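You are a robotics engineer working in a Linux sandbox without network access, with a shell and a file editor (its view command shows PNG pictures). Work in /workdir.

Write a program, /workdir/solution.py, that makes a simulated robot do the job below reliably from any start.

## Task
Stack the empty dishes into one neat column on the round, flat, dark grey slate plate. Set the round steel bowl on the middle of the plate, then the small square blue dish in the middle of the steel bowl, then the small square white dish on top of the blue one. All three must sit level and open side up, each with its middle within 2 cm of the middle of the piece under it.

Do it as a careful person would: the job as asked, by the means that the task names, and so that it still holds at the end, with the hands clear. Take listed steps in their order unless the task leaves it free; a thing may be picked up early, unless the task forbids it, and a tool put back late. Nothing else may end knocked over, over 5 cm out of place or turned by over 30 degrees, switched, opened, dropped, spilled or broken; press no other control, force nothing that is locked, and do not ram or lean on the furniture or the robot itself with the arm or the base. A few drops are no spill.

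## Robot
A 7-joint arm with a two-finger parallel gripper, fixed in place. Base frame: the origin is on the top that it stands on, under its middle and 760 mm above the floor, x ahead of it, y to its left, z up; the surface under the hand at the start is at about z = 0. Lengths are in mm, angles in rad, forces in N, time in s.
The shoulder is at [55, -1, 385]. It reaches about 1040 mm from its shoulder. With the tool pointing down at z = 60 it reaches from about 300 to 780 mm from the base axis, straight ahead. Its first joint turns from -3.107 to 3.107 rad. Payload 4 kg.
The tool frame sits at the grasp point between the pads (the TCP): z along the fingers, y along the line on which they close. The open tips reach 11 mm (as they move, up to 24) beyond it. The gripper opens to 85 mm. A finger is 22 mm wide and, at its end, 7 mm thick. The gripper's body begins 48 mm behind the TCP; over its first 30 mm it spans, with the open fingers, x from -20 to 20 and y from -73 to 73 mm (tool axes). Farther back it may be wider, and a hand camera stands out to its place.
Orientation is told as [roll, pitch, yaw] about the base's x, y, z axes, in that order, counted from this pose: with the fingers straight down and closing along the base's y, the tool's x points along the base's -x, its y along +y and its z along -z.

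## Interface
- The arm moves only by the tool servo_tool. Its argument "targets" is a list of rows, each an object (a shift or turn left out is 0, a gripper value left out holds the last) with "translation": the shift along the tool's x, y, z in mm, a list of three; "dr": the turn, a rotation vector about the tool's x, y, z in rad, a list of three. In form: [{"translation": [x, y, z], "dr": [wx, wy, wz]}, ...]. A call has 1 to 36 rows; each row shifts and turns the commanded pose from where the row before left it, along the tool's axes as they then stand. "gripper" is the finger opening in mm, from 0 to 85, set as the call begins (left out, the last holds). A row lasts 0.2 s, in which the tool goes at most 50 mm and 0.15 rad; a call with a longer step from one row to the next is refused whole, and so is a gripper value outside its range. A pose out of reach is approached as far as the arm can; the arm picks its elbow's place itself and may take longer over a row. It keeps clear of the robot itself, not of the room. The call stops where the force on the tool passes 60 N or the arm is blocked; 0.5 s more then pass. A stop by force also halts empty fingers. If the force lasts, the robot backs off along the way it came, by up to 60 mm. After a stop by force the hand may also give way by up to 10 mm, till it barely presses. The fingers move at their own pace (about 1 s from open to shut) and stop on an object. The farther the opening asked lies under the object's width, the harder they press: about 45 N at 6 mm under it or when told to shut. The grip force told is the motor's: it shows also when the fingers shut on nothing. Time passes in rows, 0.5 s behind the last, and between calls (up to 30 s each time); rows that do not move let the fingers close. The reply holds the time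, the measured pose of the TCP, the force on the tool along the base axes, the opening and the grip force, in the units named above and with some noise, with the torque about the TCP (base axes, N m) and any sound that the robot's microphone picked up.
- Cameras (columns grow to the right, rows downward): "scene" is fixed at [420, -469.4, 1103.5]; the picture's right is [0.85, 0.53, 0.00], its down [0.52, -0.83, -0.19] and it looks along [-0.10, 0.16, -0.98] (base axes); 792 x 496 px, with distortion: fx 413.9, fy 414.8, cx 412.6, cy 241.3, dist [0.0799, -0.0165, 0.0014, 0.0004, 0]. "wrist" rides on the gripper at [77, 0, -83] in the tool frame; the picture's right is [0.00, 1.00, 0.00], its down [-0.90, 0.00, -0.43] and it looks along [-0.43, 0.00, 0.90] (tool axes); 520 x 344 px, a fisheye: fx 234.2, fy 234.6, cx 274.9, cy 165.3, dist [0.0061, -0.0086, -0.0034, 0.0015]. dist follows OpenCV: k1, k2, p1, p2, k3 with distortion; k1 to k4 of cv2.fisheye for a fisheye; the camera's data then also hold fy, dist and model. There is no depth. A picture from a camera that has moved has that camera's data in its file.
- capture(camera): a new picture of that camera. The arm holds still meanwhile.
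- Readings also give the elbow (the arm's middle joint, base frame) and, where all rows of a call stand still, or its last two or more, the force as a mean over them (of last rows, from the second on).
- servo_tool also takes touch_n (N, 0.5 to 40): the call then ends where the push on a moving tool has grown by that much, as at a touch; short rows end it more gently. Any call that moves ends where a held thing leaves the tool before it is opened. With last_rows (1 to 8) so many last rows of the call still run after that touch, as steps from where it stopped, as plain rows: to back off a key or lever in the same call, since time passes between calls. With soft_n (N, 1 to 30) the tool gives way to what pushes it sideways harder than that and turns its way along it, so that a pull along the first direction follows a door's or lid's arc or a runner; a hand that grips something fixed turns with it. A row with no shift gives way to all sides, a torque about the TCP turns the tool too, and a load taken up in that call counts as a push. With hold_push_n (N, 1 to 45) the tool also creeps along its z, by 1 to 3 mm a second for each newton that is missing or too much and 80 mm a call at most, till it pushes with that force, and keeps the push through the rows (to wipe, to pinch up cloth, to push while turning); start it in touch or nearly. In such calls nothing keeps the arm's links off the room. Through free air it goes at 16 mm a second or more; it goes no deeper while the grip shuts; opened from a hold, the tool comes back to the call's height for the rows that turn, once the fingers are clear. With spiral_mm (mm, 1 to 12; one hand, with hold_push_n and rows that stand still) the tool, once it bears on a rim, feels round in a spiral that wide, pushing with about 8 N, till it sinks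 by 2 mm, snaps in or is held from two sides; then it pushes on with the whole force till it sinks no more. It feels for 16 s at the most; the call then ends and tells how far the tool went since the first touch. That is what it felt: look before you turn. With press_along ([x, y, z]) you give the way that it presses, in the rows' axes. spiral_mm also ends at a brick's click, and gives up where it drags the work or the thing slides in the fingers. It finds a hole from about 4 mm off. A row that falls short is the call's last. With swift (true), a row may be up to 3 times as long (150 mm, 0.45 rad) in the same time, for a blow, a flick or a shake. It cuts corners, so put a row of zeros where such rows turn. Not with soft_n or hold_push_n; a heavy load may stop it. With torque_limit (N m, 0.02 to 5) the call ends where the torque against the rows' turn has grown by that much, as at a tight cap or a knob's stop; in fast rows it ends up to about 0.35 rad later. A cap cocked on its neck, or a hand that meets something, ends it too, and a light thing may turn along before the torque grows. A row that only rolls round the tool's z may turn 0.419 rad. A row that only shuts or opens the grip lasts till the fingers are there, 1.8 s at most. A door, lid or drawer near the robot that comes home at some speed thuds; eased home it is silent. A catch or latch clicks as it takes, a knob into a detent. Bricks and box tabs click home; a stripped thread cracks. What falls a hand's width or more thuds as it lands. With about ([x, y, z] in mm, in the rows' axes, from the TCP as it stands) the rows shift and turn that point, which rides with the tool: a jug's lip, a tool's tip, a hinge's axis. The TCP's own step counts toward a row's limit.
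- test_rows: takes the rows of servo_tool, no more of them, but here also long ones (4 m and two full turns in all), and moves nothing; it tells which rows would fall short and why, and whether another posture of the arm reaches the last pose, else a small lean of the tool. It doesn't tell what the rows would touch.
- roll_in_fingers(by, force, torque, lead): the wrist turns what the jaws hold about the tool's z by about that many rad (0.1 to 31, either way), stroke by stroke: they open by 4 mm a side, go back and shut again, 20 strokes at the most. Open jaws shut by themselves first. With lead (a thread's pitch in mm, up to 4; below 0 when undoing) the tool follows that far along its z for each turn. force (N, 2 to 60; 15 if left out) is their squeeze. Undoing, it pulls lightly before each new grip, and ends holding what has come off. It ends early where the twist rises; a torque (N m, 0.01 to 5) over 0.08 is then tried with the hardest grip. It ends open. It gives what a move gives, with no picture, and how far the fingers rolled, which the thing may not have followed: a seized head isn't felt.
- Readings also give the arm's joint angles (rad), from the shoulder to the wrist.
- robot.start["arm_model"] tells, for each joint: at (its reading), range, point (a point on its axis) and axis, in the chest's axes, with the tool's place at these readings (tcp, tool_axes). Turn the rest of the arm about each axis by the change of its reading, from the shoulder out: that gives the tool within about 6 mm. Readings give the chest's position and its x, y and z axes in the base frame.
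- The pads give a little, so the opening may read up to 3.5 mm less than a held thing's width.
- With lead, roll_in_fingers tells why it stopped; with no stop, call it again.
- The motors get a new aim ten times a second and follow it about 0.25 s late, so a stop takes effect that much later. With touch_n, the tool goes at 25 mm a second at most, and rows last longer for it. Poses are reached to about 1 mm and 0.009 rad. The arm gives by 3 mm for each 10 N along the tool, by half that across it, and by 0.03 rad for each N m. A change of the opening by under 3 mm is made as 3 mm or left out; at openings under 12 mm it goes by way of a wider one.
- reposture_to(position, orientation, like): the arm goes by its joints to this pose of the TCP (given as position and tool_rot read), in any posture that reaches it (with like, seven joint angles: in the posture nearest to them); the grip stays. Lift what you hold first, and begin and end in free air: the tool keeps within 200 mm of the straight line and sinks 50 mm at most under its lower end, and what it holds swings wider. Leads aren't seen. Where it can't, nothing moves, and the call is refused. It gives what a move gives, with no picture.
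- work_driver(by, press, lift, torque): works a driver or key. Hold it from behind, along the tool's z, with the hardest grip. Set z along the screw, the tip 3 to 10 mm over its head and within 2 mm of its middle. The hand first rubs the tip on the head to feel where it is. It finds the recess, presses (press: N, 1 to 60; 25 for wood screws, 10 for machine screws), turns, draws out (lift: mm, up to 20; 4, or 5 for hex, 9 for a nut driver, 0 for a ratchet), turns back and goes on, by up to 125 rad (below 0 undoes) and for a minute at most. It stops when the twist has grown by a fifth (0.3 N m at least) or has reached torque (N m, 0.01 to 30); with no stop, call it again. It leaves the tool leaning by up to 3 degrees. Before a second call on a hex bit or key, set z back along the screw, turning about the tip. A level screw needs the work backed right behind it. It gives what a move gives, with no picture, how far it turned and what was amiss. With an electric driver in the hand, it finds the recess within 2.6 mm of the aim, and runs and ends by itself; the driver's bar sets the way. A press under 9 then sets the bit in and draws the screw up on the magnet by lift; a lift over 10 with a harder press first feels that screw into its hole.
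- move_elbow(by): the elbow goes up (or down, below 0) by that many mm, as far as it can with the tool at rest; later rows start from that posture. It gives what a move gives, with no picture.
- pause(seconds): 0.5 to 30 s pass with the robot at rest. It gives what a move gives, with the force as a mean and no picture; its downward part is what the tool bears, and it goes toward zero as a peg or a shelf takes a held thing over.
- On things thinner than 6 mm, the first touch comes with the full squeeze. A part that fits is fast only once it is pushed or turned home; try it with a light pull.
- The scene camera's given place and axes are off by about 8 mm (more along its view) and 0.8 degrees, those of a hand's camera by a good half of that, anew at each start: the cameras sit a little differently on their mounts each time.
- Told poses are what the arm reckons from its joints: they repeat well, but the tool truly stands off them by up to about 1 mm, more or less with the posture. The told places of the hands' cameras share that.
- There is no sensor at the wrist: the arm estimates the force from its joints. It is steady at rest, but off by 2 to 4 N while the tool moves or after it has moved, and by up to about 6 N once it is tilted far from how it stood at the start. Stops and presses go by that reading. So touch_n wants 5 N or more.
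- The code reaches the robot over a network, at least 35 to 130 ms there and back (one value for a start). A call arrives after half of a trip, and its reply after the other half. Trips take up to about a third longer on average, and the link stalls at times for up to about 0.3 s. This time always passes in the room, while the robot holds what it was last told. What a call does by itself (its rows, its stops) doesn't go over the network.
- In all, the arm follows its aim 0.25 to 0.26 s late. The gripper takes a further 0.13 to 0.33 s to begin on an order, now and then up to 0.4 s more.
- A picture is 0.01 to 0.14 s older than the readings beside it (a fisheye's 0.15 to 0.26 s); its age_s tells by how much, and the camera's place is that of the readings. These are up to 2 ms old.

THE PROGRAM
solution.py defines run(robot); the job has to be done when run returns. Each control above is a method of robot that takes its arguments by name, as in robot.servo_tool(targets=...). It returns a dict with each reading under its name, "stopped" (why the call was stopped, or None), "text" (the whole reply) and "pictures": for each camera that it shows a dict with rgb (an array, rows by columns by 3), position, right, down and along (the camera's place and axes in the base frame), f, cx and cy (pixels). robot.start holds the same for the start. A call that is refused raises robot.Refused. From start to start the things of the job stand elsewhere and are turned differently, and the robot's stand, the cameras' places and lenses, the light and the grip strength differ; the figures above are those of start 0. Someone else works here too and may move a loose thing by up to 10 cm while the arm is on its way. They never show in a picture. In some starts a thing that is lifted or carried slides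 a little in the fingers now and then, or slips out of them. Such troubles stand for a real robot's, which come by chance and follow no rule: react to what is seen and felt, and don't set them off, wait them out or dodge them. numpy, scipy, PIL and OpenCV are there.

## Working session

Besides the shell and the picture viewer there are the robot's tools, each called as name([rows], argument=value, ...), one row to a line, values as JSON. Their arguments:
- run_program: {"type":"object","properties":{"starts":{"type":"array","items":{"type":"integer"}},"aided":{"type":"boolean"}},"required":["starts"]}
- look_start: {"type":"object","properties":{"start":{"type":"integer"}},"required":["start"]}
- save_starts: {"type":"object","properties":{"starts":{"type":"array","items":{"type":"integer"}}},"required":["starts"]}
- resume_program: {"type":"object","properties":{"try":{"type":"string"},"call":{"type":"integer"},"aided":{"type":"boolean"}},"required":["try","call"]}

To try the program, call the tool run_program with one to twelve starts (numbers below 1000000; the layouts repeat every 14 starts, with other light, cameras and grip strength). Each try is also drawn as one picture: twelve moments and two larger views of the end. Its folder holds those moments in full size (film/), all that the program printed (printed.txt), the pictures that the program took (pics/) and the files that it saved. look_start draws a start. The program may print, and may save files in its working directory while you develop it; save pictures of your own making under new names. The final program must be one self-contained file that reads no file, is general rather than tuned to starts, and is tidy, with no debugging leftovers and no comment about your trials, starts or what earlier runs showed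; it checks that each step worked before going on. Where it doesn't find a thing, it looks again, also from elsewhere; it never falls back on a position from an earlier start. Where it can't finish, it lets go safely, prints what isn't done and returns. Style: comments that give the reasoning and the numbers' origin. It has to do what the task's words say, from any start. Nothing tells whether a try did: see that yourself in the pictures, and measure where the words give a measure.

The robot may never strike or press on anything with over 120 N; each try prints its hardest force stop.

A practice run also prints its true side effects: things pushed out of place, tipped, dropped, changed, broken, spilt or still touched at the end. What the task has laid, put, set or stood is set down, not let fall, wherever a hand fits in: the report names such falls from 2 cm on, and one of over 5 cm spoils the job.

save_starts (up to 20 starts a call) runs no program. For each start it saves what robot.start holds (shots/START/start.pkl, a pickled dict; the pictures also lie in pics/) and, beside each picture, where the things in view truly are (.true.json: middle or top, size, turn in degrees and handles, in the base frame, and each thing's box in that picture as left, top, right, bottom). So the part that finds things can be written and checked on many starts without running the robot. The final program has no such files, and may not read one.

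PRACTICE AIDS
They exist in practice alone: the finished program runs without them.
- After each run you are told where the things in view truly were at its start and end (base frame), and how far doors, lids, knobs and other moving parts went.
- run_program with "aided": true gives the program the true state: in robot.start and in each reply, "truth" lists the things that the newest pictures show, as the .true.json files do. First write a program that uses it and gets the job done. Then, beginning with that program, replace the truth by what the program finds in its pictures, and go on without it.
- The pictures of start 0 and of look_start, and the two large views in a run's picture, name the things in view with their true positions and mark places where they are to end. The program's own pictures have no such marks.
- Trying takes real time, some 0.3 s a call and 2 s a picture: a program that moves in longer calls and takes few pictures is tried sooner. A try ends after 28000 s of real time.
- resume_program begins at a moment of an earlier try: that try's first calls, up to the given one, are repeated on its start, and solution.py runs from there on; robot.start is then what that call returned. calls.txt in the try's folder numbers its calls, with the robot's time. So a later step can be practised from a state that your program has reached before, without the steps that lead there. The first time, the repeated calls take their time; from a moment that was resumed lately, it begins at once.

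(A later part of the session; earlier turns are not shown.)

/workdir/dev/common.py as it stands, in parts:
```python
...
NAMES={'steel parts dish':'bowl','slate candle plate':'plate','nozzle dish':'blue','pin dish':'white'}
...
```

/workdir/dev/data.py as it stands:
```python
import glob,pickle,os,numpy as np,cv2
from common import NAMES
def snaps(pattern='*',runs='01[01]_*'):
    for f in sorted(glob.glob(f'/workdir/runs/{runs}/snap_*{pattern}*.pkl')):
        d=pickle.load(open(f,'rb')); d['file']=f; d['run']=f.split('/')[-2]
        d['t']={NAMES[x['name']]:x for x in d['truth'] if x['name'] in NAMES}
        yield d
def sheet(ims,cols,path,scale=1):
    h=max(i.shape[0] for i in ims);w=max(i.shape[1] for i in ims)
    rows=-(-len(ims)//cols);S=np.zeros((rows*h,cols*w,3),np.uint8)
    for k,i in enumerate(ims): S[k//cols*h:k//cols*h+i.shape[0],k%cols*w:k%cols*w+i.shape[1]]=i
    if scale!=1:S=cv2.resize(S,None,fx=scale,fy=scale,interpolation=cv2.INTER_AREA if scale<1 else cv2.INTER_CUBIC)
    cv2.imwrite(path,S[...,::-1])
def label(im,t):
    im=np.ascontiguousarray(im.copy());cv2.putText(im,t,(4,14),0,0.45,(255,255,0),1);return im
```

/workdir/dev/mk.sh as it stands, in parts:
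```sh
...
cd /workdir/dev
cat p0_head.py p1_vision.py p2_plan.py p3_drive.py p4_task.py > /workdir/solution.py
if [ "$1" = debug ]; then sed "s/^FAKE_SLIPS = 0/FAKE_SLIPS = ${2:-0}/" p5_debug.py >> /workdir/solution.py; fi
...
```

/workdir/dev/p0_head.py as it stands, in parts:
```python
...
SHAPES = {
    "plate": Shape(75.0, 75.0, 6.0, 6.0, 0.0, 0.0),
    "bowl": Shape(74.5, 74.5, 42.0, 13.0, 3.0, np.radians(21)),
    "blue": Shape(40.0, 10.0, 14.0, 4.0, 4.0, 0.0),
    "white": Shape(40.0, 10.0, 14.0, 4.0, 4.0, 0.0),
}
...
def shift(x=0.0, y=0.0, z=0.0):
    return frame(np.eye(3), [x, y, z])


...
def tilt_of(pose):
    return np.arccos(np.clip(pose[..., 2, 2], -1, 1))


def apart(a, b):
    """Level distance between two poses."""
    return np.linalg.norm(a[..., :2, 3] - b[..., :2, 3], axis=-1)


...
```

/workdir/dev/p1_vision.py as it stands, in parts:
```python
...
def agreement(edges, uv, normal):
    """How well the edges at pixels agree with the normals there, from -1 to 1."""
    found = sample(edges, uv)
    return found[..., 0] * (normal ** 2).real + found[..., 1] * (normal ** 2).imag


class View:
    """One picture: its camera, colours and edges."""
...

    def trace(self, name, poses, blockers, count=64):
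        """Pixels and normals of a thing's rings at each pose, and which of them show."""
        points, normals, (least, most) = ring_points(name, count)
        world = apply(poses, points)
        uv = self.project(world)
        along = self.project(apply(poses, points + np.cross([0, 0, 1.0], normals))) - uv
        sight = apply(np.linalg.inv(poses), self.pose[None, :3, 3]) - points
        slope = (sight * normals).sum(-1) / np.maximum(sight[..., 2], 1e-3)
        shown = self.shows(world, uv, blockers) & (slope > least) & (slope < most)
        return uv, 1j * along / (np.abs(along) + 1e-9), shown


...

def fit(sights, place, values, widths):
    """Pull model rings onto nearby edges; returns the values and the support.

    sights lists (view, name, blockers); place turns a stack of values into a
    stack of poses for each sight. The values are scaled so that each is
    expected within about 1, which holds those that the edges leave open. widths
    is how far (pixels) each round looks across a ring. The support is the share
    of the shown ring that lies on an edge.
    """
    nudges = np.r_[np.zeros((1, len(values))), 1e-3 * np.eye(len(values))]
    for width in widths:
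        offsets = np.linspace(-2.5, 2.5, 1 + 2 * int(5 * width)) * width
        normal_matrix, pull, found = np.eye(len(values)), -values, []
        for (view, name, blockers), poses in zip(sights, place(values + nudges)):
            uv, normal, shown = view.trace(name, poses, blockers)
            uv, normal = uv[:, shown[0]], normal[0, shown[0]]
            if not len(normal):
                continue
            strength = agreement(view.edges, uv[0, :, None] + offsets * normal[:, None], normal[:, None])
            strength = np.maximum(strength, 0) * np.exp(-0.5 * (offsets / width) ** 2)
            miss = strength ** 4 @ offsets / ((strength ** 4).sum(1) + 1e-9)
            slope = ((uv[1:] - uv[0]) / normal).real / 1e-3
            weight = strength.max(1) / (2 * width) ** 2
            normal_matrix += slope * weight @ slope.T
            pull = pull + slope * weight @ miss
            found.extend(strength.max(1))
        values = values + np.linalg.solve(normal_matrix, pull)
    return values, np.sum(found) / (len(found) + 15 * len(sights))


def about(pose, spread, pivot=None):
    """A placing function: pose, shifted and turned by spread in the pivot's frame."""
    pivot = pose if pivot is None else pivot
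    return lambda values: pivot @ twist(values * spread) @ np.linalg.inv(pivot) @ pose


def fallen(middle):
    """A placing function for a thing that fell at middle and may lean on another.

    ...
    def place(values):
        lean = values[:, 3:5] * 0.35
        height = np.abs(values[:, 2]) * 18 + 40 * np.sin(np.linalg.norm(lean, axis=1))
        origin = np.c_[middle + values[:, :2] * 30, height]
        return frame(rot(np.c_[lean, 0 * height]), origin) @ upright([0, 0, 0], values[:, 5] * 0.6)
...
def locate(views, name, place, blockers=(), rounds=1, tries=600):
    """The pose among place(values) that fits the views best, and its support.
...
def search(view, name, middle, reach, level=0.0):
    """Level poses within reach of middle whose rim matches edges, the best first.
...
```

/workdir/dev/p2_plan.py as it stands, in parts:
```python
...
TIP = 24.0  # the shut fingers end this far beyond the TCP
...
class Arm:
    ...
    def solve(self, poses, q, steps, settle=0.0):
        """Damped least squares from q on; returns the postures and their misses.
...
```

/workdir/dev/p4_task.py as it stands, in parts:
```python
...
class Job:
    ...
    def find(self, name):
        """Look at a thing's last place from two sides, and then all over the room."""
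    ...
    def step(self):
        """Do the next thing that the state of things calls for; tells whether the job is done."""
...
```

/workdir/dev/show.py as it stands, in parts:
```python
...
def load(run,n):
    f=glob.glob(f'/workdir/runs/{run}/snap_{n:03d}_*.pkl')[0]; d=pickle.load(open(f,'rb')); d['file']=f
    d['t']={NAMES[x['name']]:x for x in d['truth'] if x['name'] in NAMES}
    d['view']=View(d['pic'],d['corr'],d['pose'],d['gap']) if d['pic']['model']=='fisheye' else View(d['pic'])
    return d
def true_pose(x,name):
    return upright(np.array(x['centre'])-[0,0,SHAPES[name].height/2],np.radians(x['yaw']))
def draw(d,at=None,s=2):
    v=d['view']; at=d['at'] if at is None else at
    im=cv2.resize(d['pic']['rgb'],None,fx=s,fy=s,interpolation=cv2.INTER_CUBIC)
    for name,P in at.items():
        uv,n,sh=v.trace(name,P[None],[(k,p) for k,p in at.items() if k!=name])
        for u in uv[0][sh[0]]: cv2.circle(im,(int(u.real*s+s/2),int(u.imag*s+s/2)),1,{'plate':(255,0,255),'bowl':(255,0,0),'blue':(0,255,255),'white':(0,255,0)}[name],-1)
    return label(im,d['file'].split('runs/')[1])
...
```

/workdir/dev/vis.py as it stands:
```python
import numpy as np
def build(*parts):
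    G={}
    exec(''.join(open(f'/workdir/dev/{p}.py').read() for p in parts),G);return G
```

View /tmp/s.png

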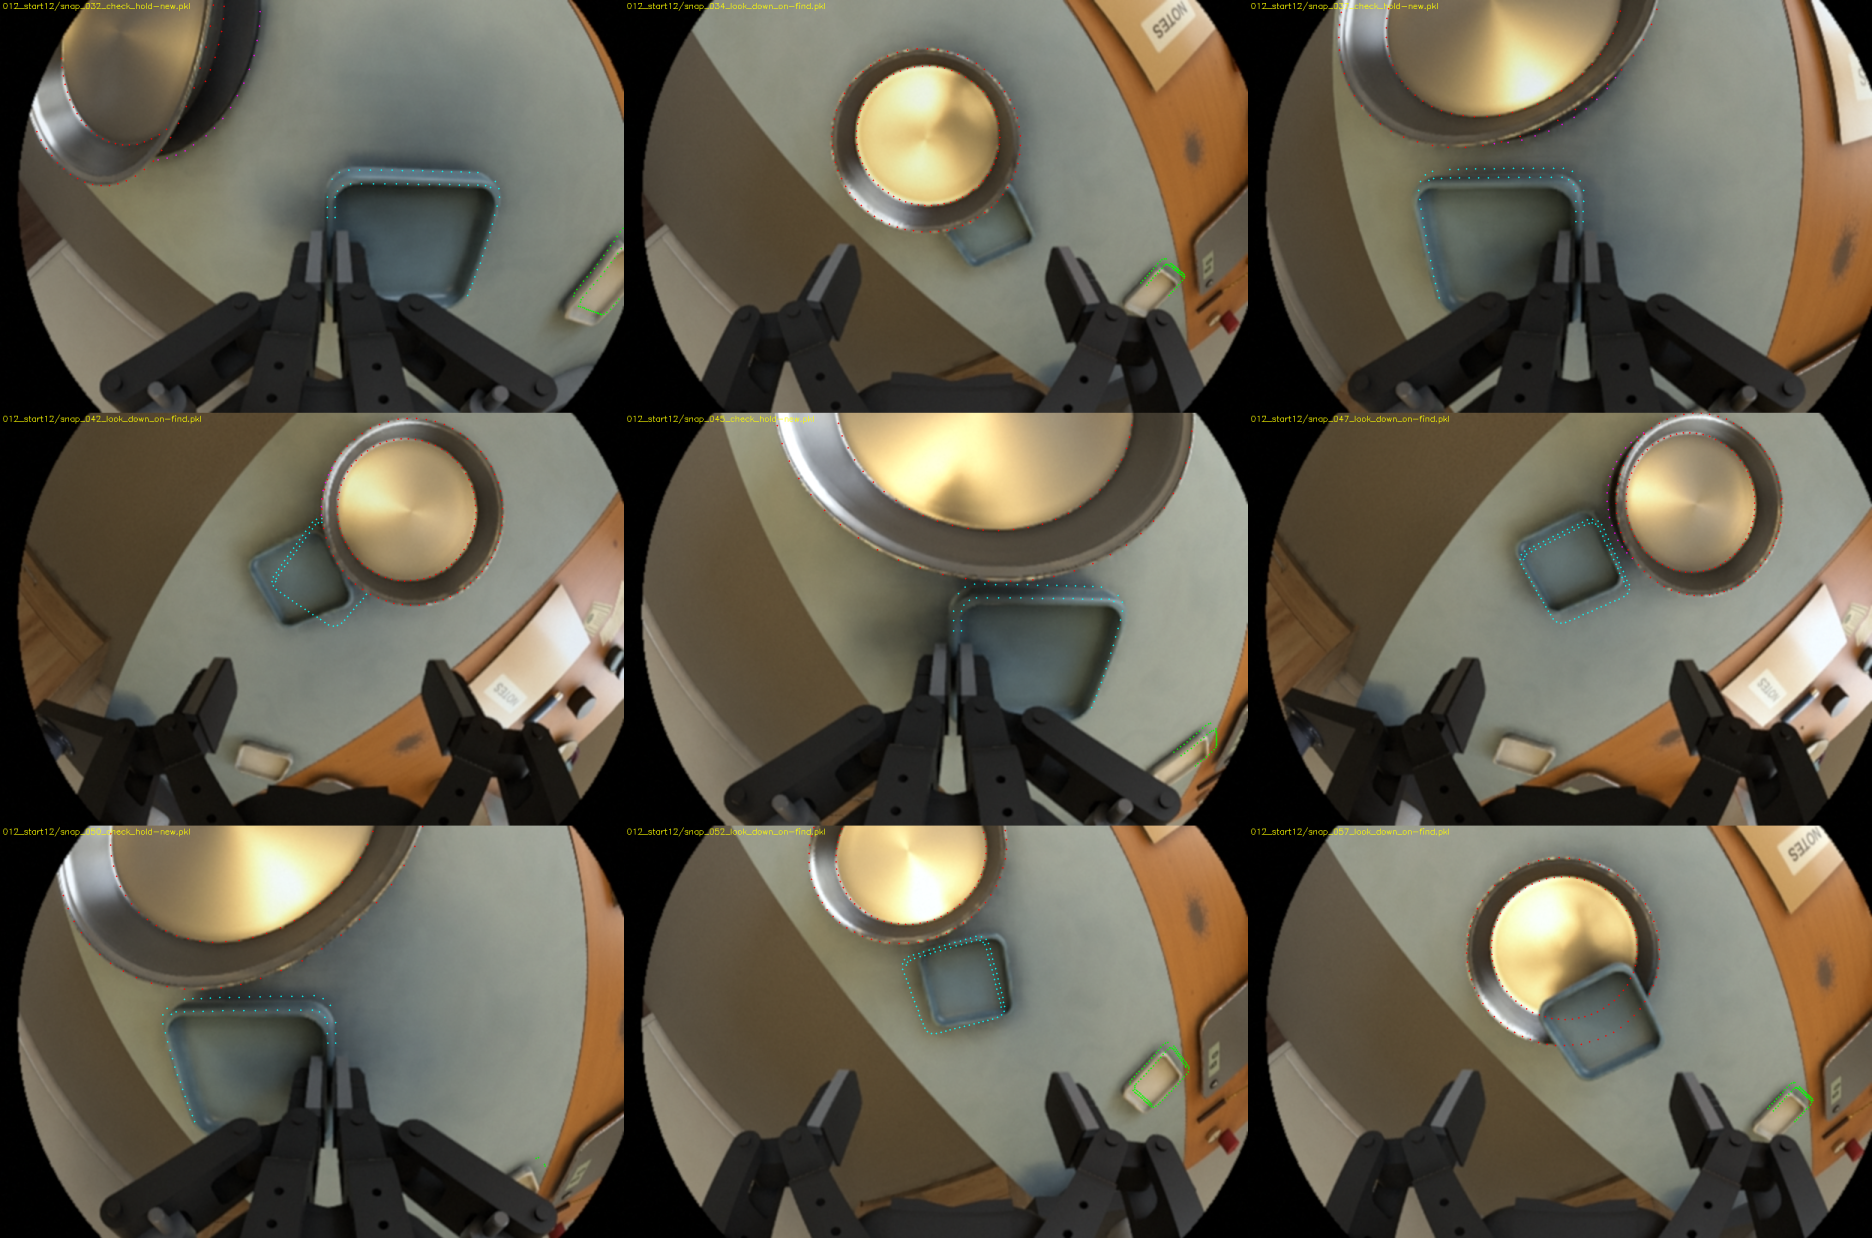

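```bash
cd /workdir/dev; cat > t4.py <<'E'
from show import *
np.set_printoptions(precision=1,suppress=True,linewidth=170)
for run in sys.argv[1:]:
  print(run)
  for f in sorted(glob.glob(f'/workdir/runs/{run}/snap_*check_hold*')):
    d=pickle.load(open(f,'rb')); t={NAMES[x['name']]:x for x in d['truth'] if x['name'] in NAMES}
    n=d['held']; x=t[n]
    c=np.linalg.inv(d['pose'])@np.r_[x['centre'],1]; e=d['hold']@[0,0,SHAPES[n].height/2,1]
    print(f.split('snap_')[1][:3],n,'gap %.1f'%d['gap'],'true in tool',c[:3],'planned',e[:3],'tilt',x['tilt'],'tool tilt %.0f'%(180-np.degrees(tilt_of(d['pose']))),'z',x['centre'][2])
E
python t4.py 012_start12 012_start1 | head -50
```

```text
012_start12
009 bowl gap 3.9 true in tool [-2.6 60.2 39.6] planned [ 0.1 61.1 40.7] tilt 1 tool tilt 21 z 40.0
010 bowl gap 3.9 true in tool [-3.1 60.6 40.8] planned [-2.2 61.  39. ] tilt 0 tool tilt 20 z 49.0
011 bowl gap 3.9 true in tool [-3.4 60.4 40.3] planned [-3.3 60.8 39.3] tilt 0 tool tilt 21 z 42.0
016 blue gap 3.9 true in tool [-1.7 37.7 22.5] planned [-0.6 38.4 22.7] tilt 0 tool tilt 0 z 26.0
017 blue gap 3.9 true in tool [-0.6 37.7 23.2] planned [-0.2 38.5 24.2] tilt 1 tool tilt 1 z 77.0
018 blue gap 3.9 true in tool [-1.2 38.  23.4] planned [-0.4 38.2 24.3] tilt 2 tool tilt 2 z 24.0
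024 blue gap 3.9 true in tool [ -3.1 -37.8  22.5] planned [  0.2 -37.8  22.5] tilt 0 tool tilt 0 z 25.0
025 blue gap 3.9 true in tool [ -2.9 -38.5  21.9] planned [ -1.5 -37.5  24.1] tilt 4 tool tilt 4 z 79.0
026 blue gap 3.9 true in tool [ -2.7 -38.1  23. ] planned [ -1.2 -37.3  24. ] tilt 5 tool tilt 5 z 24.0
032 blue gap 3.9 true in tool [-0.8 37.8 23.6] planned [-0.1 37.8 23.3] tilt 4 tool tilt 6 z 23.0
037 blue gap 3.9 true in tool [ -4.7 -38.5  22.2] planned [ -1.2 -37.7  25.7] tilt 5 tool tilt 10 z 27.0
038 blue gap 3.9 true in tool [ -4.4 -37.7  30.1] planned [ -3.2 -38.   22.9] tilt 7 tool tilt 6 z 69.0
045 blue gap 3.9 true in tool [-2.4 37.5 22.1] planned [-1.7 39.2 25.2] tilt 4 tool tilt 0 z 24.0
050 blue gap 3.9 true in tool [ -4.  -38.   22.8] planned [ -0.4 -37.6  23. ] tilt 0 tool tilt 0 z 25.0
055 blue gap 3.9 true in tool [-2.8 37.2 22.9] planned [ 0.6 38.3 22.5] tilt 0 tool tilt 0 z 25.0
060 blue gap 3.9 true in tool [  2.1 -38.3  22.7] planned [  0.7 -37.7  25.9] tilt 0 tool tilt 13 z 71.0
061 blue gap 3.9 true in tool [  2.3 -37.9  28.7] planned [  1.4 -37.5  26.1] tilt 1 tool tilt 12 z 74.0
062 blue gap 3.9 true in tool [  2.5 -38.5  29.1] planned [  3.7 -37.3  28.2] tilt 1 tool tilt 12 z 22.0
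068 blue gap 3.9 true in tool [-0.3 38.5 24.2] planned [ 0.7 37.5 23.9] tilt 0 tool tilt 10 z 25.0
012_start1
007 bowl gap 4.8 true in tool [  1.1 -60.8  40.1] planned [  0.5 -61.4  40.7] tilt 1 tool tilt 21 z 39.0
008 bowl gap 4.8 true in tool [  1.5 -60.8  40.6] planned [  1.7 -61.   40. ] tilt 1 tool tilt 21 z 49.0
009 bowl gap 4.8 true in tool [  1.5 -60.5  40.4] planned [  2.4 -60.9  40.4] tilt 1 tool tilt 20 z 43.0
013 blue gap 4.0 true in tool [-1.  37.7 25.6] planned [ 0.3 37.6 25.3] tilt 0 tool tilt 10 z 25.0
014 blue gap 4.0 true in tool [-1.5 38.  25.8] planned [ 0.7 37.5 26.1] tilt 2 tool tilt 12 z 77.0
015 blue gap 4.0 true in tool [-1.  37.9 25.8] planned [ 0.6 37.6 26. ] tilt 2 tool tilt 11 z 24.0
021 blue gap 4.0 true in tool [-0.2 38.6 24.2] planned [ 0.9 38.  23.9] tilt 0 tool tilt 10 z 25.0
022 blue gap 4.0 true in tool [-0.3 38.2 23.9] planned [ 1.7 38.2 24.3] tilt 2 tool tilt 12 z 78.0
023 blue gap 4.0 true in tool [ 0.1 38.5 24.1] planned [ 1.7 38.1 24.4] tilt 2 tool tilt 12 z 24.0
029 blue gap 4.0 true in tool [-1.2 38.4 24.1] planned [ 0.5 37.3 24.4] tilt 0 tool tilt 10 z 26.0
030 blue gap 4.0 true in tool [-1.  38.5 25.1] planned [ 0.8 37.2 24.1] tilt 1 tool tilt 11 z 76.0
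031 blue gap 4.0 true in tool [-1.2 38.2 24.4] planned [ 0.6 37.3 24.8] tilt 1 tool tilt 11 z 24.0
037 blue gap 4.0 true in tool [ -2.8 -38.   22.7] planned [  0.4 -38.2  22.9] tilt 0 tool tilt 0 z 25.0
038 blue gap 4.0 true in tool [ -2.5 -38.4  23.4] planned [ -1.3 -38.2  24.6] tilt 5 tool tilt 5 z 78.0
039 blue gap 4.0 true in tool [ -2.2 -37.5  23.1] planned [ -1.3 -37.9  25.9] tilt 4 tool tilt 4 z 26.0
045 blue gap 4.0 true in tool [ -0.7 -37.7  25.3] planned [  0.8 -38.2  24.8] tilt 0 tool tilt 10 z 25.0
046 blue gap 4.0 true in tool [ -1.  -37.9  25.9] planned [  0.3 -38.2  26.3] tilt 4 tool tilt 13 z 78.0
047 blue gap 4.0 true in tool [ -0.9 -37.9  24.8] planned [  1.6 -38.3  24.2] tilt 3 tool tilt 13 z 22.0
053 blue gap 4.0 true in tool [ -0.8 -38.   22.9] planned [ -0.3 -37.9  23.4] tilt 3 tool tilt 5 z 23.0
054 blue gap 4.0 true in tool [ -0.3 -38.3  22.5] planned [ -0.6 -37.5  24.7] tilt 1 tool tilt 2 z 79.0
055 blue gap 4.0 true in tool [ -0.9 -37.8  22.9] planned [ -0.5 -37.3  25.5] tilt 3 tool tilt 5 z 26.0
061 blue gap 4.0 true in tool [-0.9 38.5 24.6] planned [ 1.  37.7 24.3] tilt 0 tool tilt 10 z 25.0
062 blue gap 4.0 true in tool [-0.7 38.2 24.3] planned [ 1.2 37.5 24.4] tilt 1 tool tilt 10 z 78.0
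063 blue gap 4.0 true in tool [ 0.  38.3 24.6] planned [ 1.  37.7 24.4] tilt 2 tool tilt 12 z 23.0
069 blue gap 4.0 true in tool [-3.7 37.6 25.1] planned [ 0.5 37.7 24.7] tilt 0 tool tilt 10 z 25.0
070 blue gap 4.0 true in tool [-4.2 38.1 25.3] planned [-1.7 37.5 25.3] tilt 2 tool tilt 12 z 78.0
071 blue gap 4.0 true in tool [-3.8 38.2 26. ] planned [-2.2 37.6 25.5] tilt 2 tool tilt 12 z 23.0
077 blue gap 4.0 true in tool [  1.8 -38.   25.8] planned [  2.5 -37.2  25.1] tilt 0 tool tilt 20 z 25.0
078 blue gap 4.0 true in tool [  1.6 -38.1  25.2] planned [  2.8 -37.3  24.7] tilt 1 tool tilt 20 z 77.0
```

```bash
cd /workdir/runs; grep -H -A1 TROUBLE 01[01]_*/printed.txt | cut -c1-260; for r in 011_start9 ; do cat $r/printed.txt | cut -c1-220; done; ls 011_start9 | tr '\n' ' '
```

```text
010_start0/printed.txt:TROUBLE the arm fell short of a pose 0.0 [ 435.8 -519.2  101.4]
010_start0/printed.txt-Traceback (most recent call last):
--
010_start11/printed.txt:TROUBLE the arm fell short of a pose 3.7 [747.1 614.9  40.6]
010_start11/printed.txt-   MOVED bowl [742. 690.   0.] [738. 686.   3.] 2
--
010_start11/printed.txt:TROUBLE the arm fell short of a pose 6.5 [663.7 692.9  38.3]
010_start11/printed.txt-   MOVED bowl [739. 686.   0.] [734. 681.   2.] 2
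--
010_start4/printed.txt:TROUBLE stopped in row 14: the held thing left the tool; the commanded pose is now the measured one 0.0 [-253.4  -54.2  164.4]
010_start4/printed.txt-   MOVED bowl [-234.  107.   15.] [-245.   29.    0.] 0
--
010_start4/printed.txt:TROUBLE stopped in row 11: the held thing left the tool; the commanded pose is now the measured one 0.0 [-221.7  -98.2  162.3]
010_start4/printed.txt-   MOVED bowl [-247.   29.   14.] [-244.   26.    0.] 0
--
011_start2/printed.txt:TROUBLE stopped in row 9: the held thing left the tool; the commanded pose is now the measured one 0.0 [ 240.1 -304.4  101. ]
011_start2/printed.txt-   MOVED blue [ 140. -242.   12.] [ 206. -273.    0.] 0
--
011_start3/printed.txt:TROUBLE stopped in row 6: the held thing left the tool; the commanded pose is now the measured one 0.0 [ 417.1 -534.4  100.4]
011_start3/printed.txt-   MOVED white [ 435. -597.   12.] [ 436. -570.    0.] 0
--
011_start3/printed.txt:TROUBLE stopped in row 14: the held thing left the tool; the commanded pose is now the measured one 0.0 [ 307.8 -381.6  100.3]
011_start3/printed.txt-   MOVED white [ 436. -571.   10.] [ 317. -464.    3.] 5
  pick bowl cost 0.74 [330.   0.] -1 [-0.68  1.1   0.04  0.96  0.16  0.75  1.06]
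  in 0.17703087396405182 [-0.76  1.37 -0.16  0.69  0.4   0.78  0.98]
  gap 4.9
  lifted 4.9 {'name': 'steel parts dish', 'centre': [665.0, -612.0, 34.0], 'size': [150.0, 146.0, 42.0], 'yaw': 149.0, 'tilt': 1, 'foot_top_z': [12.0, 56.0]} expected [ 663.42 -613.17   11.59]
  carry cost 0.34 [-0.29  0.97  0.35  1.89  0.31  0.17  0.1 ] z 36.0
  over 4.9 [-0.29  0.9   0.33  1.9   0.37  0.23  0.08] {'name': 'steel parts dish', 'centre': [433.0, -399.0, 57.0], 'size': [150.0, 146.0, 42.0], 'yaw': 119.0, 'tilt': 1, 'foot_top_z': [34.0, 80.0]} expected [ 430.5  -3
  down 0.2006407936300576 4.9
  after {'name': 'steel parts dish', 'centre': [429.0, -399.0, 27.0], 'size': [150.0, 146.0, 42.0], 'yaw': 119.0, 'tilt': 0, 'foot_top_z': [6.0, 48.0]}
  pick blue cost 2.12 [180. -10.] -1 [-1.18  0.62 -0.08  2.07 -0.12  0.59 -0.59]
  in 0.6108479204142324 [-1.05  0.89  0.07  2.13 -0.59  0.3  -0.15]
  gap 3.8
  lifted 3.8 {'name': 'nozzle dish', 'centre': [206.0, -261.0, 19.0], 'size': [80.0, 80.0, 14.0], 'yaw': 166.0, 'tilt': 0, 'foot_top_z': [12.0, 27.0]} expected [ 206.36 -261.03   12.04]
  carry cost 1.46 [-0.71  1.12  0.15  1.21 -0.2   1.   -0.11] z 70.0
  over 3.8 [-0.7   1.03  0.17  1.21 -0.2   1.09 -0.12] {'name': 'nozzle dish', 'centre': [428.0, -399.0, 77.0], 'size': [80.0, 80.0, 14.0], 'yaw': -149.0, 'tilt': 0, 'foot_top_z': [70.0, 85.0]} expected [ 428.1  -398.59 
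  down 1.1678163275792848 3.8
  after {'name': 'nozzle dish', 'centre': [430.0, -400.0, 27.0], 'size': [80.0, 80.0, 14.0], 'yaw': -148.0, 'tilt': 0, 'foot_top_z': [20.0, 34.0]}
  pick white cost 2.24 [180. -10.] -1 [-0.67  0.58 -0.1   2.2  -0.09  0.51 -0.53]
  in 0.4256498319409457 [-0.59  0.89 -0.05  2.26 -0.44  0.15 -0.18]
  gap 3.8
  lifted 3.8 {'name': 'pin dish', 'centre': [280.0, -133.0, 20.0], 'size': [80.0, 80.0, 14.0], 'yaw': -158.0, 'tilt': 0, 'foot_top_z': [13.0, 27.0]} expected [ 280.16 -133.4    12.27]
  carry cost 1.24 [-0.7   1.09  0.17  1.21 -0.22  1.03 -0.09] z 70.0
  over 3.8 [-0.7   1.04  0.18  1.2  -0.21  1.09 -0.1 ] {'name': 'pin dish', 'centre': [431.0, -400.0, 77.0], 'size': [80.0, 80.0, 14.0], 'yaw': -148.0, 'tilt': 0, 'foot_top_z': [70.0, 84.0]} expected [ 430.33 -399.81   6
  down -0.1995794827315729 3.8
  after {'name': 'pin dish', 'centre': [431.0, -400.0, 41.0], 'size': [80.0, 80.0, 14.0], 'yaw': -148.0, 'tilt': 0, 'foot_top_z': [34.0, 48.0]}
END bowl [429.0, -400.0, 27.0] 119.0 0
END plate [430.0, -399.0, 3.0] 17.0 0
END blue [430.0, -400.0, 27.0] -148.0 0
END white [431.0, -400.0, 41.0] -148.0 0
calls.txt film film.png pics printed.txt snap_01_calib.pkl snap_02_calib.pkl snap_03_calib.pkl snap_04_look_bowl.pkl snap_05_near_bowl.pkl snap_06_lifted_bowl.pkl snap_07_over_bowl.pkl snap_08_spy_bowl.pkl snap_09_scene_bowl.pkl snap_10_low_bowl.pkl snap_11_after_bowl.pkl snap_12_look_blue.pkl snap_13_near_blue.pkl snap_14_lifted_blue.pkl snap_15_over_blue.pkl snap_16_spy_blue.pkl snap_17_scene_blue.pkl snap_18_low_blue.pkl snap_19_after_blue.pkl snap_20_look_white.pkl snap_21_near_white.pkl snap_22_lifted_white.pkl snap_23_over_white.pkl snap_24_spy_white.pkl snap_25_scene_white.pkl snap_26_low_white.pkl snap_27_after_white.pkl snap_28_final.pkl solution.py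 
```

```bash
cd /workdir/dev; cat > t5.py <<'E'
from show import *
from data import snaps
np.set_printoptions(precision=2,suppress=True,linewidth=170)
corr=pickle.load(open('corr.pkl','rb'))
rng=np.random.default_rng(1)
neg={k:[] for k in SHAPES}
ds=[d for d in snaps('','01[012]_*') if d['pic']['model']=='fisheye' and any(k in d['file'] for k in('calib','look_','pick-'))]
print(len(ds))
for d in [ds[i] for i in rng.permutation(len(ds))[:60]]:
    c=d.get('corr') if 'corr' in d else corr.get(d['run'],np.eye(4))
    if c.shape!=(4,4): c=np.eye(4)
    v=View(d['pic'],c,d['pose'],d['gap'])
    T={k:true_pose(x,k) for k,x in d['t'].items()}
    mid=d['pose'][:2,3]
    for name in ('plate','bowl','blue'):
        bl=[]
        best=(0,None)
        for sc,P in search(v,name,mid,220,0)[:6]:
            same=[k for k in T if (k==name or (name=='blue' and k=='white')) and apart(T[k],P)<25]
            if same: continue
            Q,s=locate([v],name,about(P,[4,4,0,0,0,0.06]),bl)
            if s>best[0]: best=(s,Q)
        if best[1] is not None:
            near=min([(apart(T[k],best[1]),k) for k in T]) if T else None
            neg[name].append((round(best[0],2),d['file'].split('runs/')[1][:30],best[1][:2,3].round(),near))
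for k,v in neg.items():
    print(k,np.percentile([x[0] for x in v],[50,90,100]) if v else '')
    for x in sorted(v,key=lambda x:-x[0])[:8]: print('   ',x)
E
time python t5.py
```

```text
151
plate [0.14 0.23 0.26]
    (np.float64(0.26), '010_start11/snap_04_look_bowl.', array([764., 713.]), (np.float64(32.038068775264065), 'bowl'))
    (np.float64(0.26), '012_start1/snap_006_pick-step.', array([638., 731.]), (np.float64(58.225881673109846), 'bowl'))
    (np.float64(0.26), '012_start12/snap_006_pick-step', array([602., 571.]), (np.float64(10.033313393746912), 'bowl'))
    (np.float64(0.26), '011_start5/snap_20_look_white.', array([295., 298.]), (np.float64(50.69509738826677), 'blue'))
    (np.float64(0.25), '010_start7/snap_04_look_bowl.p', array([734.,  18.]), (np.float64(3.996268447848109), 'bowl'))
    (np.float64(0.25), '011_start9/snap_04_look_bowl.p', array([ 671., -627.]), (np.float64(15.396407435157231), 'bowl'))
    (np.float64(0.23), '012_start12/snap_047_look_down', array([502., 442.]), (np.float64(37.00956420280287), 'bowl'))
    (np.float64(0.23), '010_start4/snap_08_look_bowl.p', array([-239.,   67.]), (np.float64(38.28191683417686), 'bowl'))
bowl [0.13 0.18 0.2 ]
    (np.float64(0.2), '011_start3/snap_01_calib.pkl', array([ 259., -385.]), (np.float64(13.763611944220655), 'plate'))
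    (np.float64(0.2), '011_start3/snap_26_look_white.', array([ 267., -401.]), (np.float64(29.641645067827824), 'blue'))
    (np.float64(0.2), '012_start1/snap_051_pick-step.', array([405., 353.]), (np.float64(38.8282663755999), 'bowl'))
    (np.float64(0.19), '011_start8/snap_20_look_white.', array([  36., -327.]), (np.float64(247.32133568331298), 'white'))
    (np.float64(0.18), '012_start12/snap_008_pick-step', array([471., 458.]), (np.float64(25.8967911759916), 'plate'))
    (np.float64(0.18), '010_start11/snap_01_calib.pkl', array([635., 312.]), (np.float64(221.0165264728009), 'plate'))
    (np.float64(0.18), '011_start8/snap_01_calib.pkl', array([ 420., -409.]), (np.float64(12.209435326774067), 'plate'))
    (np.float64(0.18), '010_start7/snap_01_calib.pkl', array([425.,  17.]), (np.float64(11.902885574149483), 'plate'))
blue [0.17 0.3  0.41]
    (np.float64(0.41), '011_start5/snap_02_calib.pkl', array([150., 302.]), (np.float64(76.58114330314847), 'blue'))
    (np.float64(0.39), '012_start12/snap_006_pick-step', array([719., 376.]), (np.float64(223.48664765771252), 'bowl'))
    (np.float64(0.36), '012_start1/snap_049_look_down_', array([605., 223.]), (np.float64(217.07637302599326), 'plate'))
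    (np.float64(0.35), '012_start1/snap_017_look_down_', array([604., 223.]), (np.float64(216.42983639636952), 'plate'))
    (np.float64(0.31), '010_start11/snap_01_calib.pkl', array([643., 350.]), (np.float64(187.18900486140737), 'plate'))
    (np.float64(0.31), '012_start1/snap_001_look_down_', array([596., 229.]), (np.float64(206.80570186292465), 'plate'))
    (np.float64(0.3), '010_start11/snap_02_calib.pkl', array([645., 353.]), (np.float64(185.7284148359987), 'plate'))
    (np.float64(0.29), '010_start7/snap_16_look_white.', array([-190., -193.]), (np.float64(187.1054912623139), 'white'))
white 
real	0m55.784s
user	0m55.285s
sys	0m0.560s
```

```bash
cd /workdir/dev; cat > t6.py <<'E'
from show import *
np.set_printoptions(precision=1,suppress=True,linewidth=170)
ds=[]
for f in sorted(glob.glob('/workdir/runs/012*/snap_*check_hold*')):
    ds.append(load(f.split('/')[-2],int(f.split('snap_')[1][:3])))
for spread in ([3,.7,3,.05,.08,.02],[3,.7,3,.02,.03,.01],[3,.5,3,.01,.015,.01],[3,.5,3,.003,.003,.005]):
    E=[]
    for d in ds:
        n=d['held']
        if n=='bowl': continue
        x=d['t'][n]; pads=d['pose']@shift(z=TIP-4)
        # prior: the true turn is taken as that of the first hold after the pick
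        k=int(d['file'].split('snap_')[1][:3]); j=k
        while glob.glob(d['file'].split('snap_')[0]+f'snap_{j-1:03d}_check_hold*'): j-=1
        hold=load(d['file'].split('/')[-2],j)['hold']
        P,s=locate([d['view']],n,about(d['pose']@hold,spread,pads),(),3,1500)
        e=(P@shift(z=7))[:3,3]-x['centre']; e=d['pose'][:3,:3].T@e
        E.append([*e,np.degrees(tilt_of(P))-x['tilt'],s*100])
    E=np.array(E); print(spread,'mean',E.mean(0),'rms',np.sqrt((E**2).mean(0)),'max',np.abs(E).max(0),'min s',E[:,4].min())
E
time python t6.py
```

```text
[3, 0.7, 3, 0.05, 0.08, 0.02] mean [ 1.3  0.1  0.6 -0.  40.8] rms [ 1.5  0.7  1.3  2.  41. ] max [ 2.4  1.7  3.4  4.9 49.6] min s 26.77041653084998
[3, 0.7, 3, 0.02, 0.03, 0.01] mean [ 0.9  0.1  0.3 -0.1 38.5] rms [ 1.2  0.7  1.2  1.1 38.9] max [ 1.9  1.7  3.5  3.7 48.5] min s 25.969334128699128
[3, 0.5, 3, 0.01, 0.015, 0.01] mean [ 0.9  0.1  0.4 -0.1 37.5] rms [ 1.2  0.7  1.3  1.2 37.9] max [ 2.   1.7  3.7  4.8 47.5] min s 24.552908258556194
[3, 0.5, 3, 0.003, 0.003, 0.005] mean [ 0.8  0.1  0.4 -0.  37.2] rms [ 1.1  0.7  1.4  1.3 37.6] max [ 2.   1.7  3.8  4.9 46.6] min s 24.227894647749494
real	0m40.319s
user	0m39.711s
sys	0m2.573s
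```

```bash
cd /workdir/dev; cat sc3.py; python - <<'E'
import re
s=open('p1_vision.py').read()
old=s[s.index('def fit(sights'):s.index('def about(')]
new='''def fit(sights, place, values, widths):
    """Pull model rings onto nearby edges; returns the values and the support.

    sights lists (view, name, blockers); place turns a stack of values into a
    stack of poses for each sight. The values are scaled so that each is
    expected within about 1, which holds those that the edges leave open. widths
    is how far (pixels) each round looks across a ring.

    The support is the share of the shown rings that lies on edges, as a
    geometric mean over the thing's four sides: so the corner of a book, which
    matches two sides well, does not pass for a dish.
    """
    nudges = np.r_[np.zeros((1, len(values))), 1e-3 * np.eye(len(values))]
    for width in widths:
        offsets = np.linspace(-2.5, 2.5, 1 + 2 * int(5 * width)) * width
        normal_matrix, pull = np.eye(len(values)), -values
        found, counts = np.zeros(4), np.zeros(4)
        for (view, name, blockers), poses in zip(sights, place(values + nudges)):
            uv, normal, shown = view.trace(name, poses, blockers, 64)
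            uv, normal = uv[:, shown[0]], normal[0, shown[0]]
            if not len(normal):
                continue
            strength = agreement(view.edges, uv[0, :, None] + offsets * normal[:, None], normal[:, None])
            strength = np.maximum(strength, 0) * np.exp(-0.5 * (offsets / width) ** 2)
            miss = strength ** 4 @ offsets / ((strength ** 4).sum(1) + 1e-9)
            slope = ((uv[1:] - uv[0]) / normal).real / 1e-3
            weight = strength.max(1) / (2 * width) ** 2
            normal_matrix += slope * weight @ slope.T
            pull = pull + slope * weight @ miss
            side = (np.flatnonzero(shown[0]) + 8) // 16 % 4
            found += np.bincount(side, strength.max(1), 4)
            counts += np.bincount(side, minlength=4)
        values = values + np.linalg.solve(normal_matrix, pull)
    share = np.exp(counts @ np.log((found + 0.1) / (counts + 1)) / max(counts.sum(), 1))
    return values, share * counts.sum() / (counts.sum() + 15 * len(sights))


'''
s=s.replace(old,new).replace("def trace(self, name, poses, blockers, count=64):","def trace(self, name, poses, blockers, count):")
open('p1_vision.py','w').write(s)
s=open('show.py').read().replace("if k!=name])","if k!=name],64)")
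open('show.py','w').write(s)
s=open('t5.py').read()
s=s.replace("            if same: continue\n","            if same:\n                if name in T and apart(T[name],P)<8 or name=='blue' and apart(T[same[0]],P)<8:\n                    k=same[0]; pos[k].append((round(float(locate([v],k,about(T[k],[4,4,0,0,0,0.06]),[(o,p) for o,p in T.items() if o!=k])[1]),2),d['file'].split('runs/')[1][:30]))\n                continue\n").replace("neg={k:[] for k in SHAPES}","neg={k:[] for k in SHAPES};pos={k:[] for k in SHAPES}").replace("[:60]","[:110]")
s+="for k,v in pos.items():\n    print('POS',k,len(v),np.percentile([x[0] for x in v],[0,10,50,100]),sorted(v)[:5])\n"
s=s.replace("[:8]","[:4]")
open('t5.py','w').write(s)
E
time python t5.py
```

```text
from sc2 import *
T={s:jobtruth(s) for s in range(80)}
for r in R:
    w=[k for k,x in T[r['s']].items() if np.linalg.norm(r['P'][:2,3]-x['centre'][:2])<(35 if r['s']!=2 else 50)];r['who']=w[0] if w else None
    r['in']=r['di']+r['co'];r['w']=r['dw']+r['co']
grey={r['s']:r['in'] for r in R if r['name']=='plate' and r['who']=='plate' and r['rank']<2}
def like(r,name):
    d=(r['in']+r['w'])/2-grey[r['s']] if name in('blue','white') else r['in']-grey[r['s']]
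    if name=='plate': return (-r['di'][0]-0.3)/0.3
    if name=='bowl': return (d[0]-0.15)/.3
    return (d[1]+.25*(d[0]-.5))/.15*(1 if name=='white' else -1)
for name in['plate','bowl','blue','white']:
    c=[r for r in R if r['name']==(name if name!='white' else 'blue')]
    for r in c: r['like']=like(r,name);r['rate']=r['sup']+r['sc']/2-r['mo'][0]-r['mo'][1]*.5+.15*min(r['like']-.5,0)*2
    tr=[max([r for r in c if r['s']==s and r['who']==name],key=lambda r:r['rate']) for s in range(80) if any(r['s']==s and r['who']==name for r in c)]
    fa=[max([r for r in c if r['s']==s and r['who']!=name],key=lambda r:r['rate']) for s in range(80)]
    print(name,'like',np.percentile([r['like'] for r in tr],[0,5,50,100]))
    print(' true',[(r['s'],round(float(r['rate']),2)) for r in sorted(tr,key=lambda r:r['rate'])[:9]])
    print(' false',[(r['s'],r['who'],round(float(r['rate']),2),r['P'][:2,3].round().tolist()) for r in sorted(fa,key=lambda r:-r['rate'])[:7]])
print('-----')
ground={r['s']:r['co'] for r in R if r['name']=='plate' and r['who']=='plate' and r['rank']<2}
for name in['plate','bowl','blue','white']:
    c=[r for r in R if r['name']==(name if name!='white' else 'blue')]
    for r in c:
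        r['like']=like(r,name);g=ground[r['s']] if name!='plate' else r['co']
        r['share']=np.mean(np.exp(-.5*(((r['outs'][0]-g)/[.35,.15,.04])**2).sum(1))*r['outs'][1])
        r['rate']=r['sup']+r['sc']/2+.5*r['share']-(9 if r['like']<.25 else 0)
    tr=[max([r for r in c if r['s']==s and r['who']==name],key=lambda r:r['rate']) for s in range(80) if any(r['s']==s and r['who']==name for r in c)]
    fa=[max([r for r in c if r['s']==s and r['who']!=name],key=lambda r:r['rate']) for s in range(80)]
    print(name,'share',np.percentile([r['share'] for r in tr],[0,5,50,100]))
    print(' true',[(r['s'],round(float(r['rate']),2)) for r in sorted(tr,key=lambda r:r['rate'])[:9]])
    print(' false',[(r['s'],r['who'],round(float(r['rate']),2),r['P'][:2,3].round().tolist()) for r in sorted(fa,key=lambda r:-r['rate'])[:5]])
151
plate [0.12 0.18 0.24]
    (np.float64(0.24), '012_start1/snap_075_pick-step.', array([470., 339.]), (np.float64(39.47858303102962), 'plate'))
    (np.float64(0.23), '011_start9/snap_04_look_bowl.p', array([ 671., -627.]), (np.float64(15.396407435157231), 'bowl'))
    (np.float64(0.23), '011_start5/snap_20_look_white.', array([295., 298.]), (np.float64(50.69509738826677), 'blue'))
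    (np.float64(0.22), '010_start11/snap_04_look_bowl.', array([764., 714.]), (np.float64(32.88382297970411), 'bowl'))
bowl [0.11 0.16 0.21]
    (np.float64(0.21), '011_start2/snap_04_look_bowl.p', array([ 495., -407.]), (np.float64(27.337287039842487), 'plate'))
    (np.float64(0.2), '011_start3/snap_26_look_white.', array([ 267., -401.]), (np.float64(29.641645067827824), 'blue'))
    (np.float64(0.19), '012_start1/snap_051_pick-step.', array([405., 353.]), (np.float64(38.84768247939848), 'bowl'))
    (np.float64(0.19), '011_start3/snap_20_look_white.', array([ 290., -410.]), (np.float64(49.961927547878894), 'blue'))
blue [0.1  0.21 0.39]
    (np.float64(0.39), '011_start5/snap_02_calib.pkl', array([150., 302.]), (np.float64(76.58114330314847), 'blue'))
    (np.float64(0.28), '012_start1/snap_049_look_down_', array([605., 223.]), (np.float64(217.07637302599326), 'plate'))
    (np.float64(0.28), '010_start7/snap_16_look_white.', array([-190., -193.]), (np.float64(187.1054912623139), 'white'))
    (np.float64(0.28), '012_start12/snap_058_pick-step', array([437., 373.]), (np.float64(27.66598649289219), 'blue'))
white 
POS plate 60 [0.   0.15 0.47 0.64] [(0.0, '012_start12/snap_028_look_down'), (0.0, '012_start12/snap_033_look_down'), (0.0, '012_start12/snap_036_pick-step'), (0.0, '012_start12/snap_042_look_down'), (0.0, '012_start12/snap_056_look_down')]
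POS bowl 53 [0.2  0.49 0.55 0.61] [(0.2, '012_start1/snap_051_pick-step.'), (0.42, '011_start3/snap_32_look_white.'), (0.48, '012_start12/snap_008_pick-step'), (0.48, '012_start12/snap_014_pick-step'), (0.49, '011_start5/snap_20_look_white.')]
POS blue 45 [0.28 0.33 0.38 0.48] [(0.28, '012_start12/snap_042_look_down'), (0.3, '012_start12/snap_043_pick-step'), (0.31, '012_start12/snap_044_pick-step'), (0.32, '012_start12/snap_064_look_down'), (0.33, '012_start1/snap_051_pick-step.')]
POS white 22 [0.28 0.41 0.49 0.63] [(0.28, '011_start2/snap_03_calib.pkl'), (0.37, '012_start1/snap_051_pick-step.'), (0.41, '011_start2/snap_01_calib.pkl'), (0.41, '012_start1/snap_027_pick-step.'), (0.44, '010_start7/snap_16_look_white.')]
real	2m50.864s
user	2m48.825s
sys	0m0.442s
```

```bash
cd /workdir/dev; cat > t7.py <<'E'
from show import *
corr=pickle.load(open('corr.pkl','rb'))
ims=[]
for f,xy in [('011_start5/snap_02_calib.pkl',(150,302)),('010_start7/snap_16_look_white.pkl',(-190,-193)),('012_start12/snap_042_look_down_on-find.pkl',(368,371)),('012_start12/snap_043_pick-step.pkl',(368,371))]:
    d=pickle.load(open('/workdir/runs/'+f,'rb'));d['file']='runs/'+f
    d['view']=v=View(d['pic'],d['corr'] if 'corr' in d else corr[f.split('/')[0]],d['pose'],d['gap'])
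    P=search(v,'blue',np.array(xy),20,0)[0][1];Q,s=locate([v],'blue',about(P,[4,4,0,0,0,.06]))
    print(s,[(x['name'],x['centre']) for x in d['truth'] if x['name'] in NAMES])
    ims.append(draw(d,{'blue':Q}))
sheet(ims,2,'/tmp/s.png',.75)
E
python t7.py
```

```text
0.3804568409001639 [('steel parts dish', [662.0, 731.0, 21.0]), ('slate candle plate', [340.0, 272.0, 3.0]), ('nozzle dish', [199.0, 361.0, 7.0]), ('pin dish', [269.0, 124.0, 7.0])]
0.27682998342049986 [('steel parts dish', [413.0, 18.0, 27.0]), ('slate candle plate', [413.0, 18.0, 3.0]), ('nozzle dish', [414.0, 18.0, 27.0]), ('pin dish', [-183.0, -6.0, 7.0])]
0.341267433286032 [('steel parts dish', [466.0, 434.0, 27.0]), ('slate candle plate', [465.0, 433.0, 3.0]), ('nozzle dish', [368.0, 371.0, 10.0]), ('pin dish', [285.0, 86.0, 7.0])]
0.30148593523778894 [('steel parts dish', [466.0, 434.0, 27.0]), ('slate candle plate', [465.0, 433.0, 3.0]), ('nozzle dish', [368.0, 371.0, 10.0]), ('pin dish', [285.0, 86.0, 7.0])]
```

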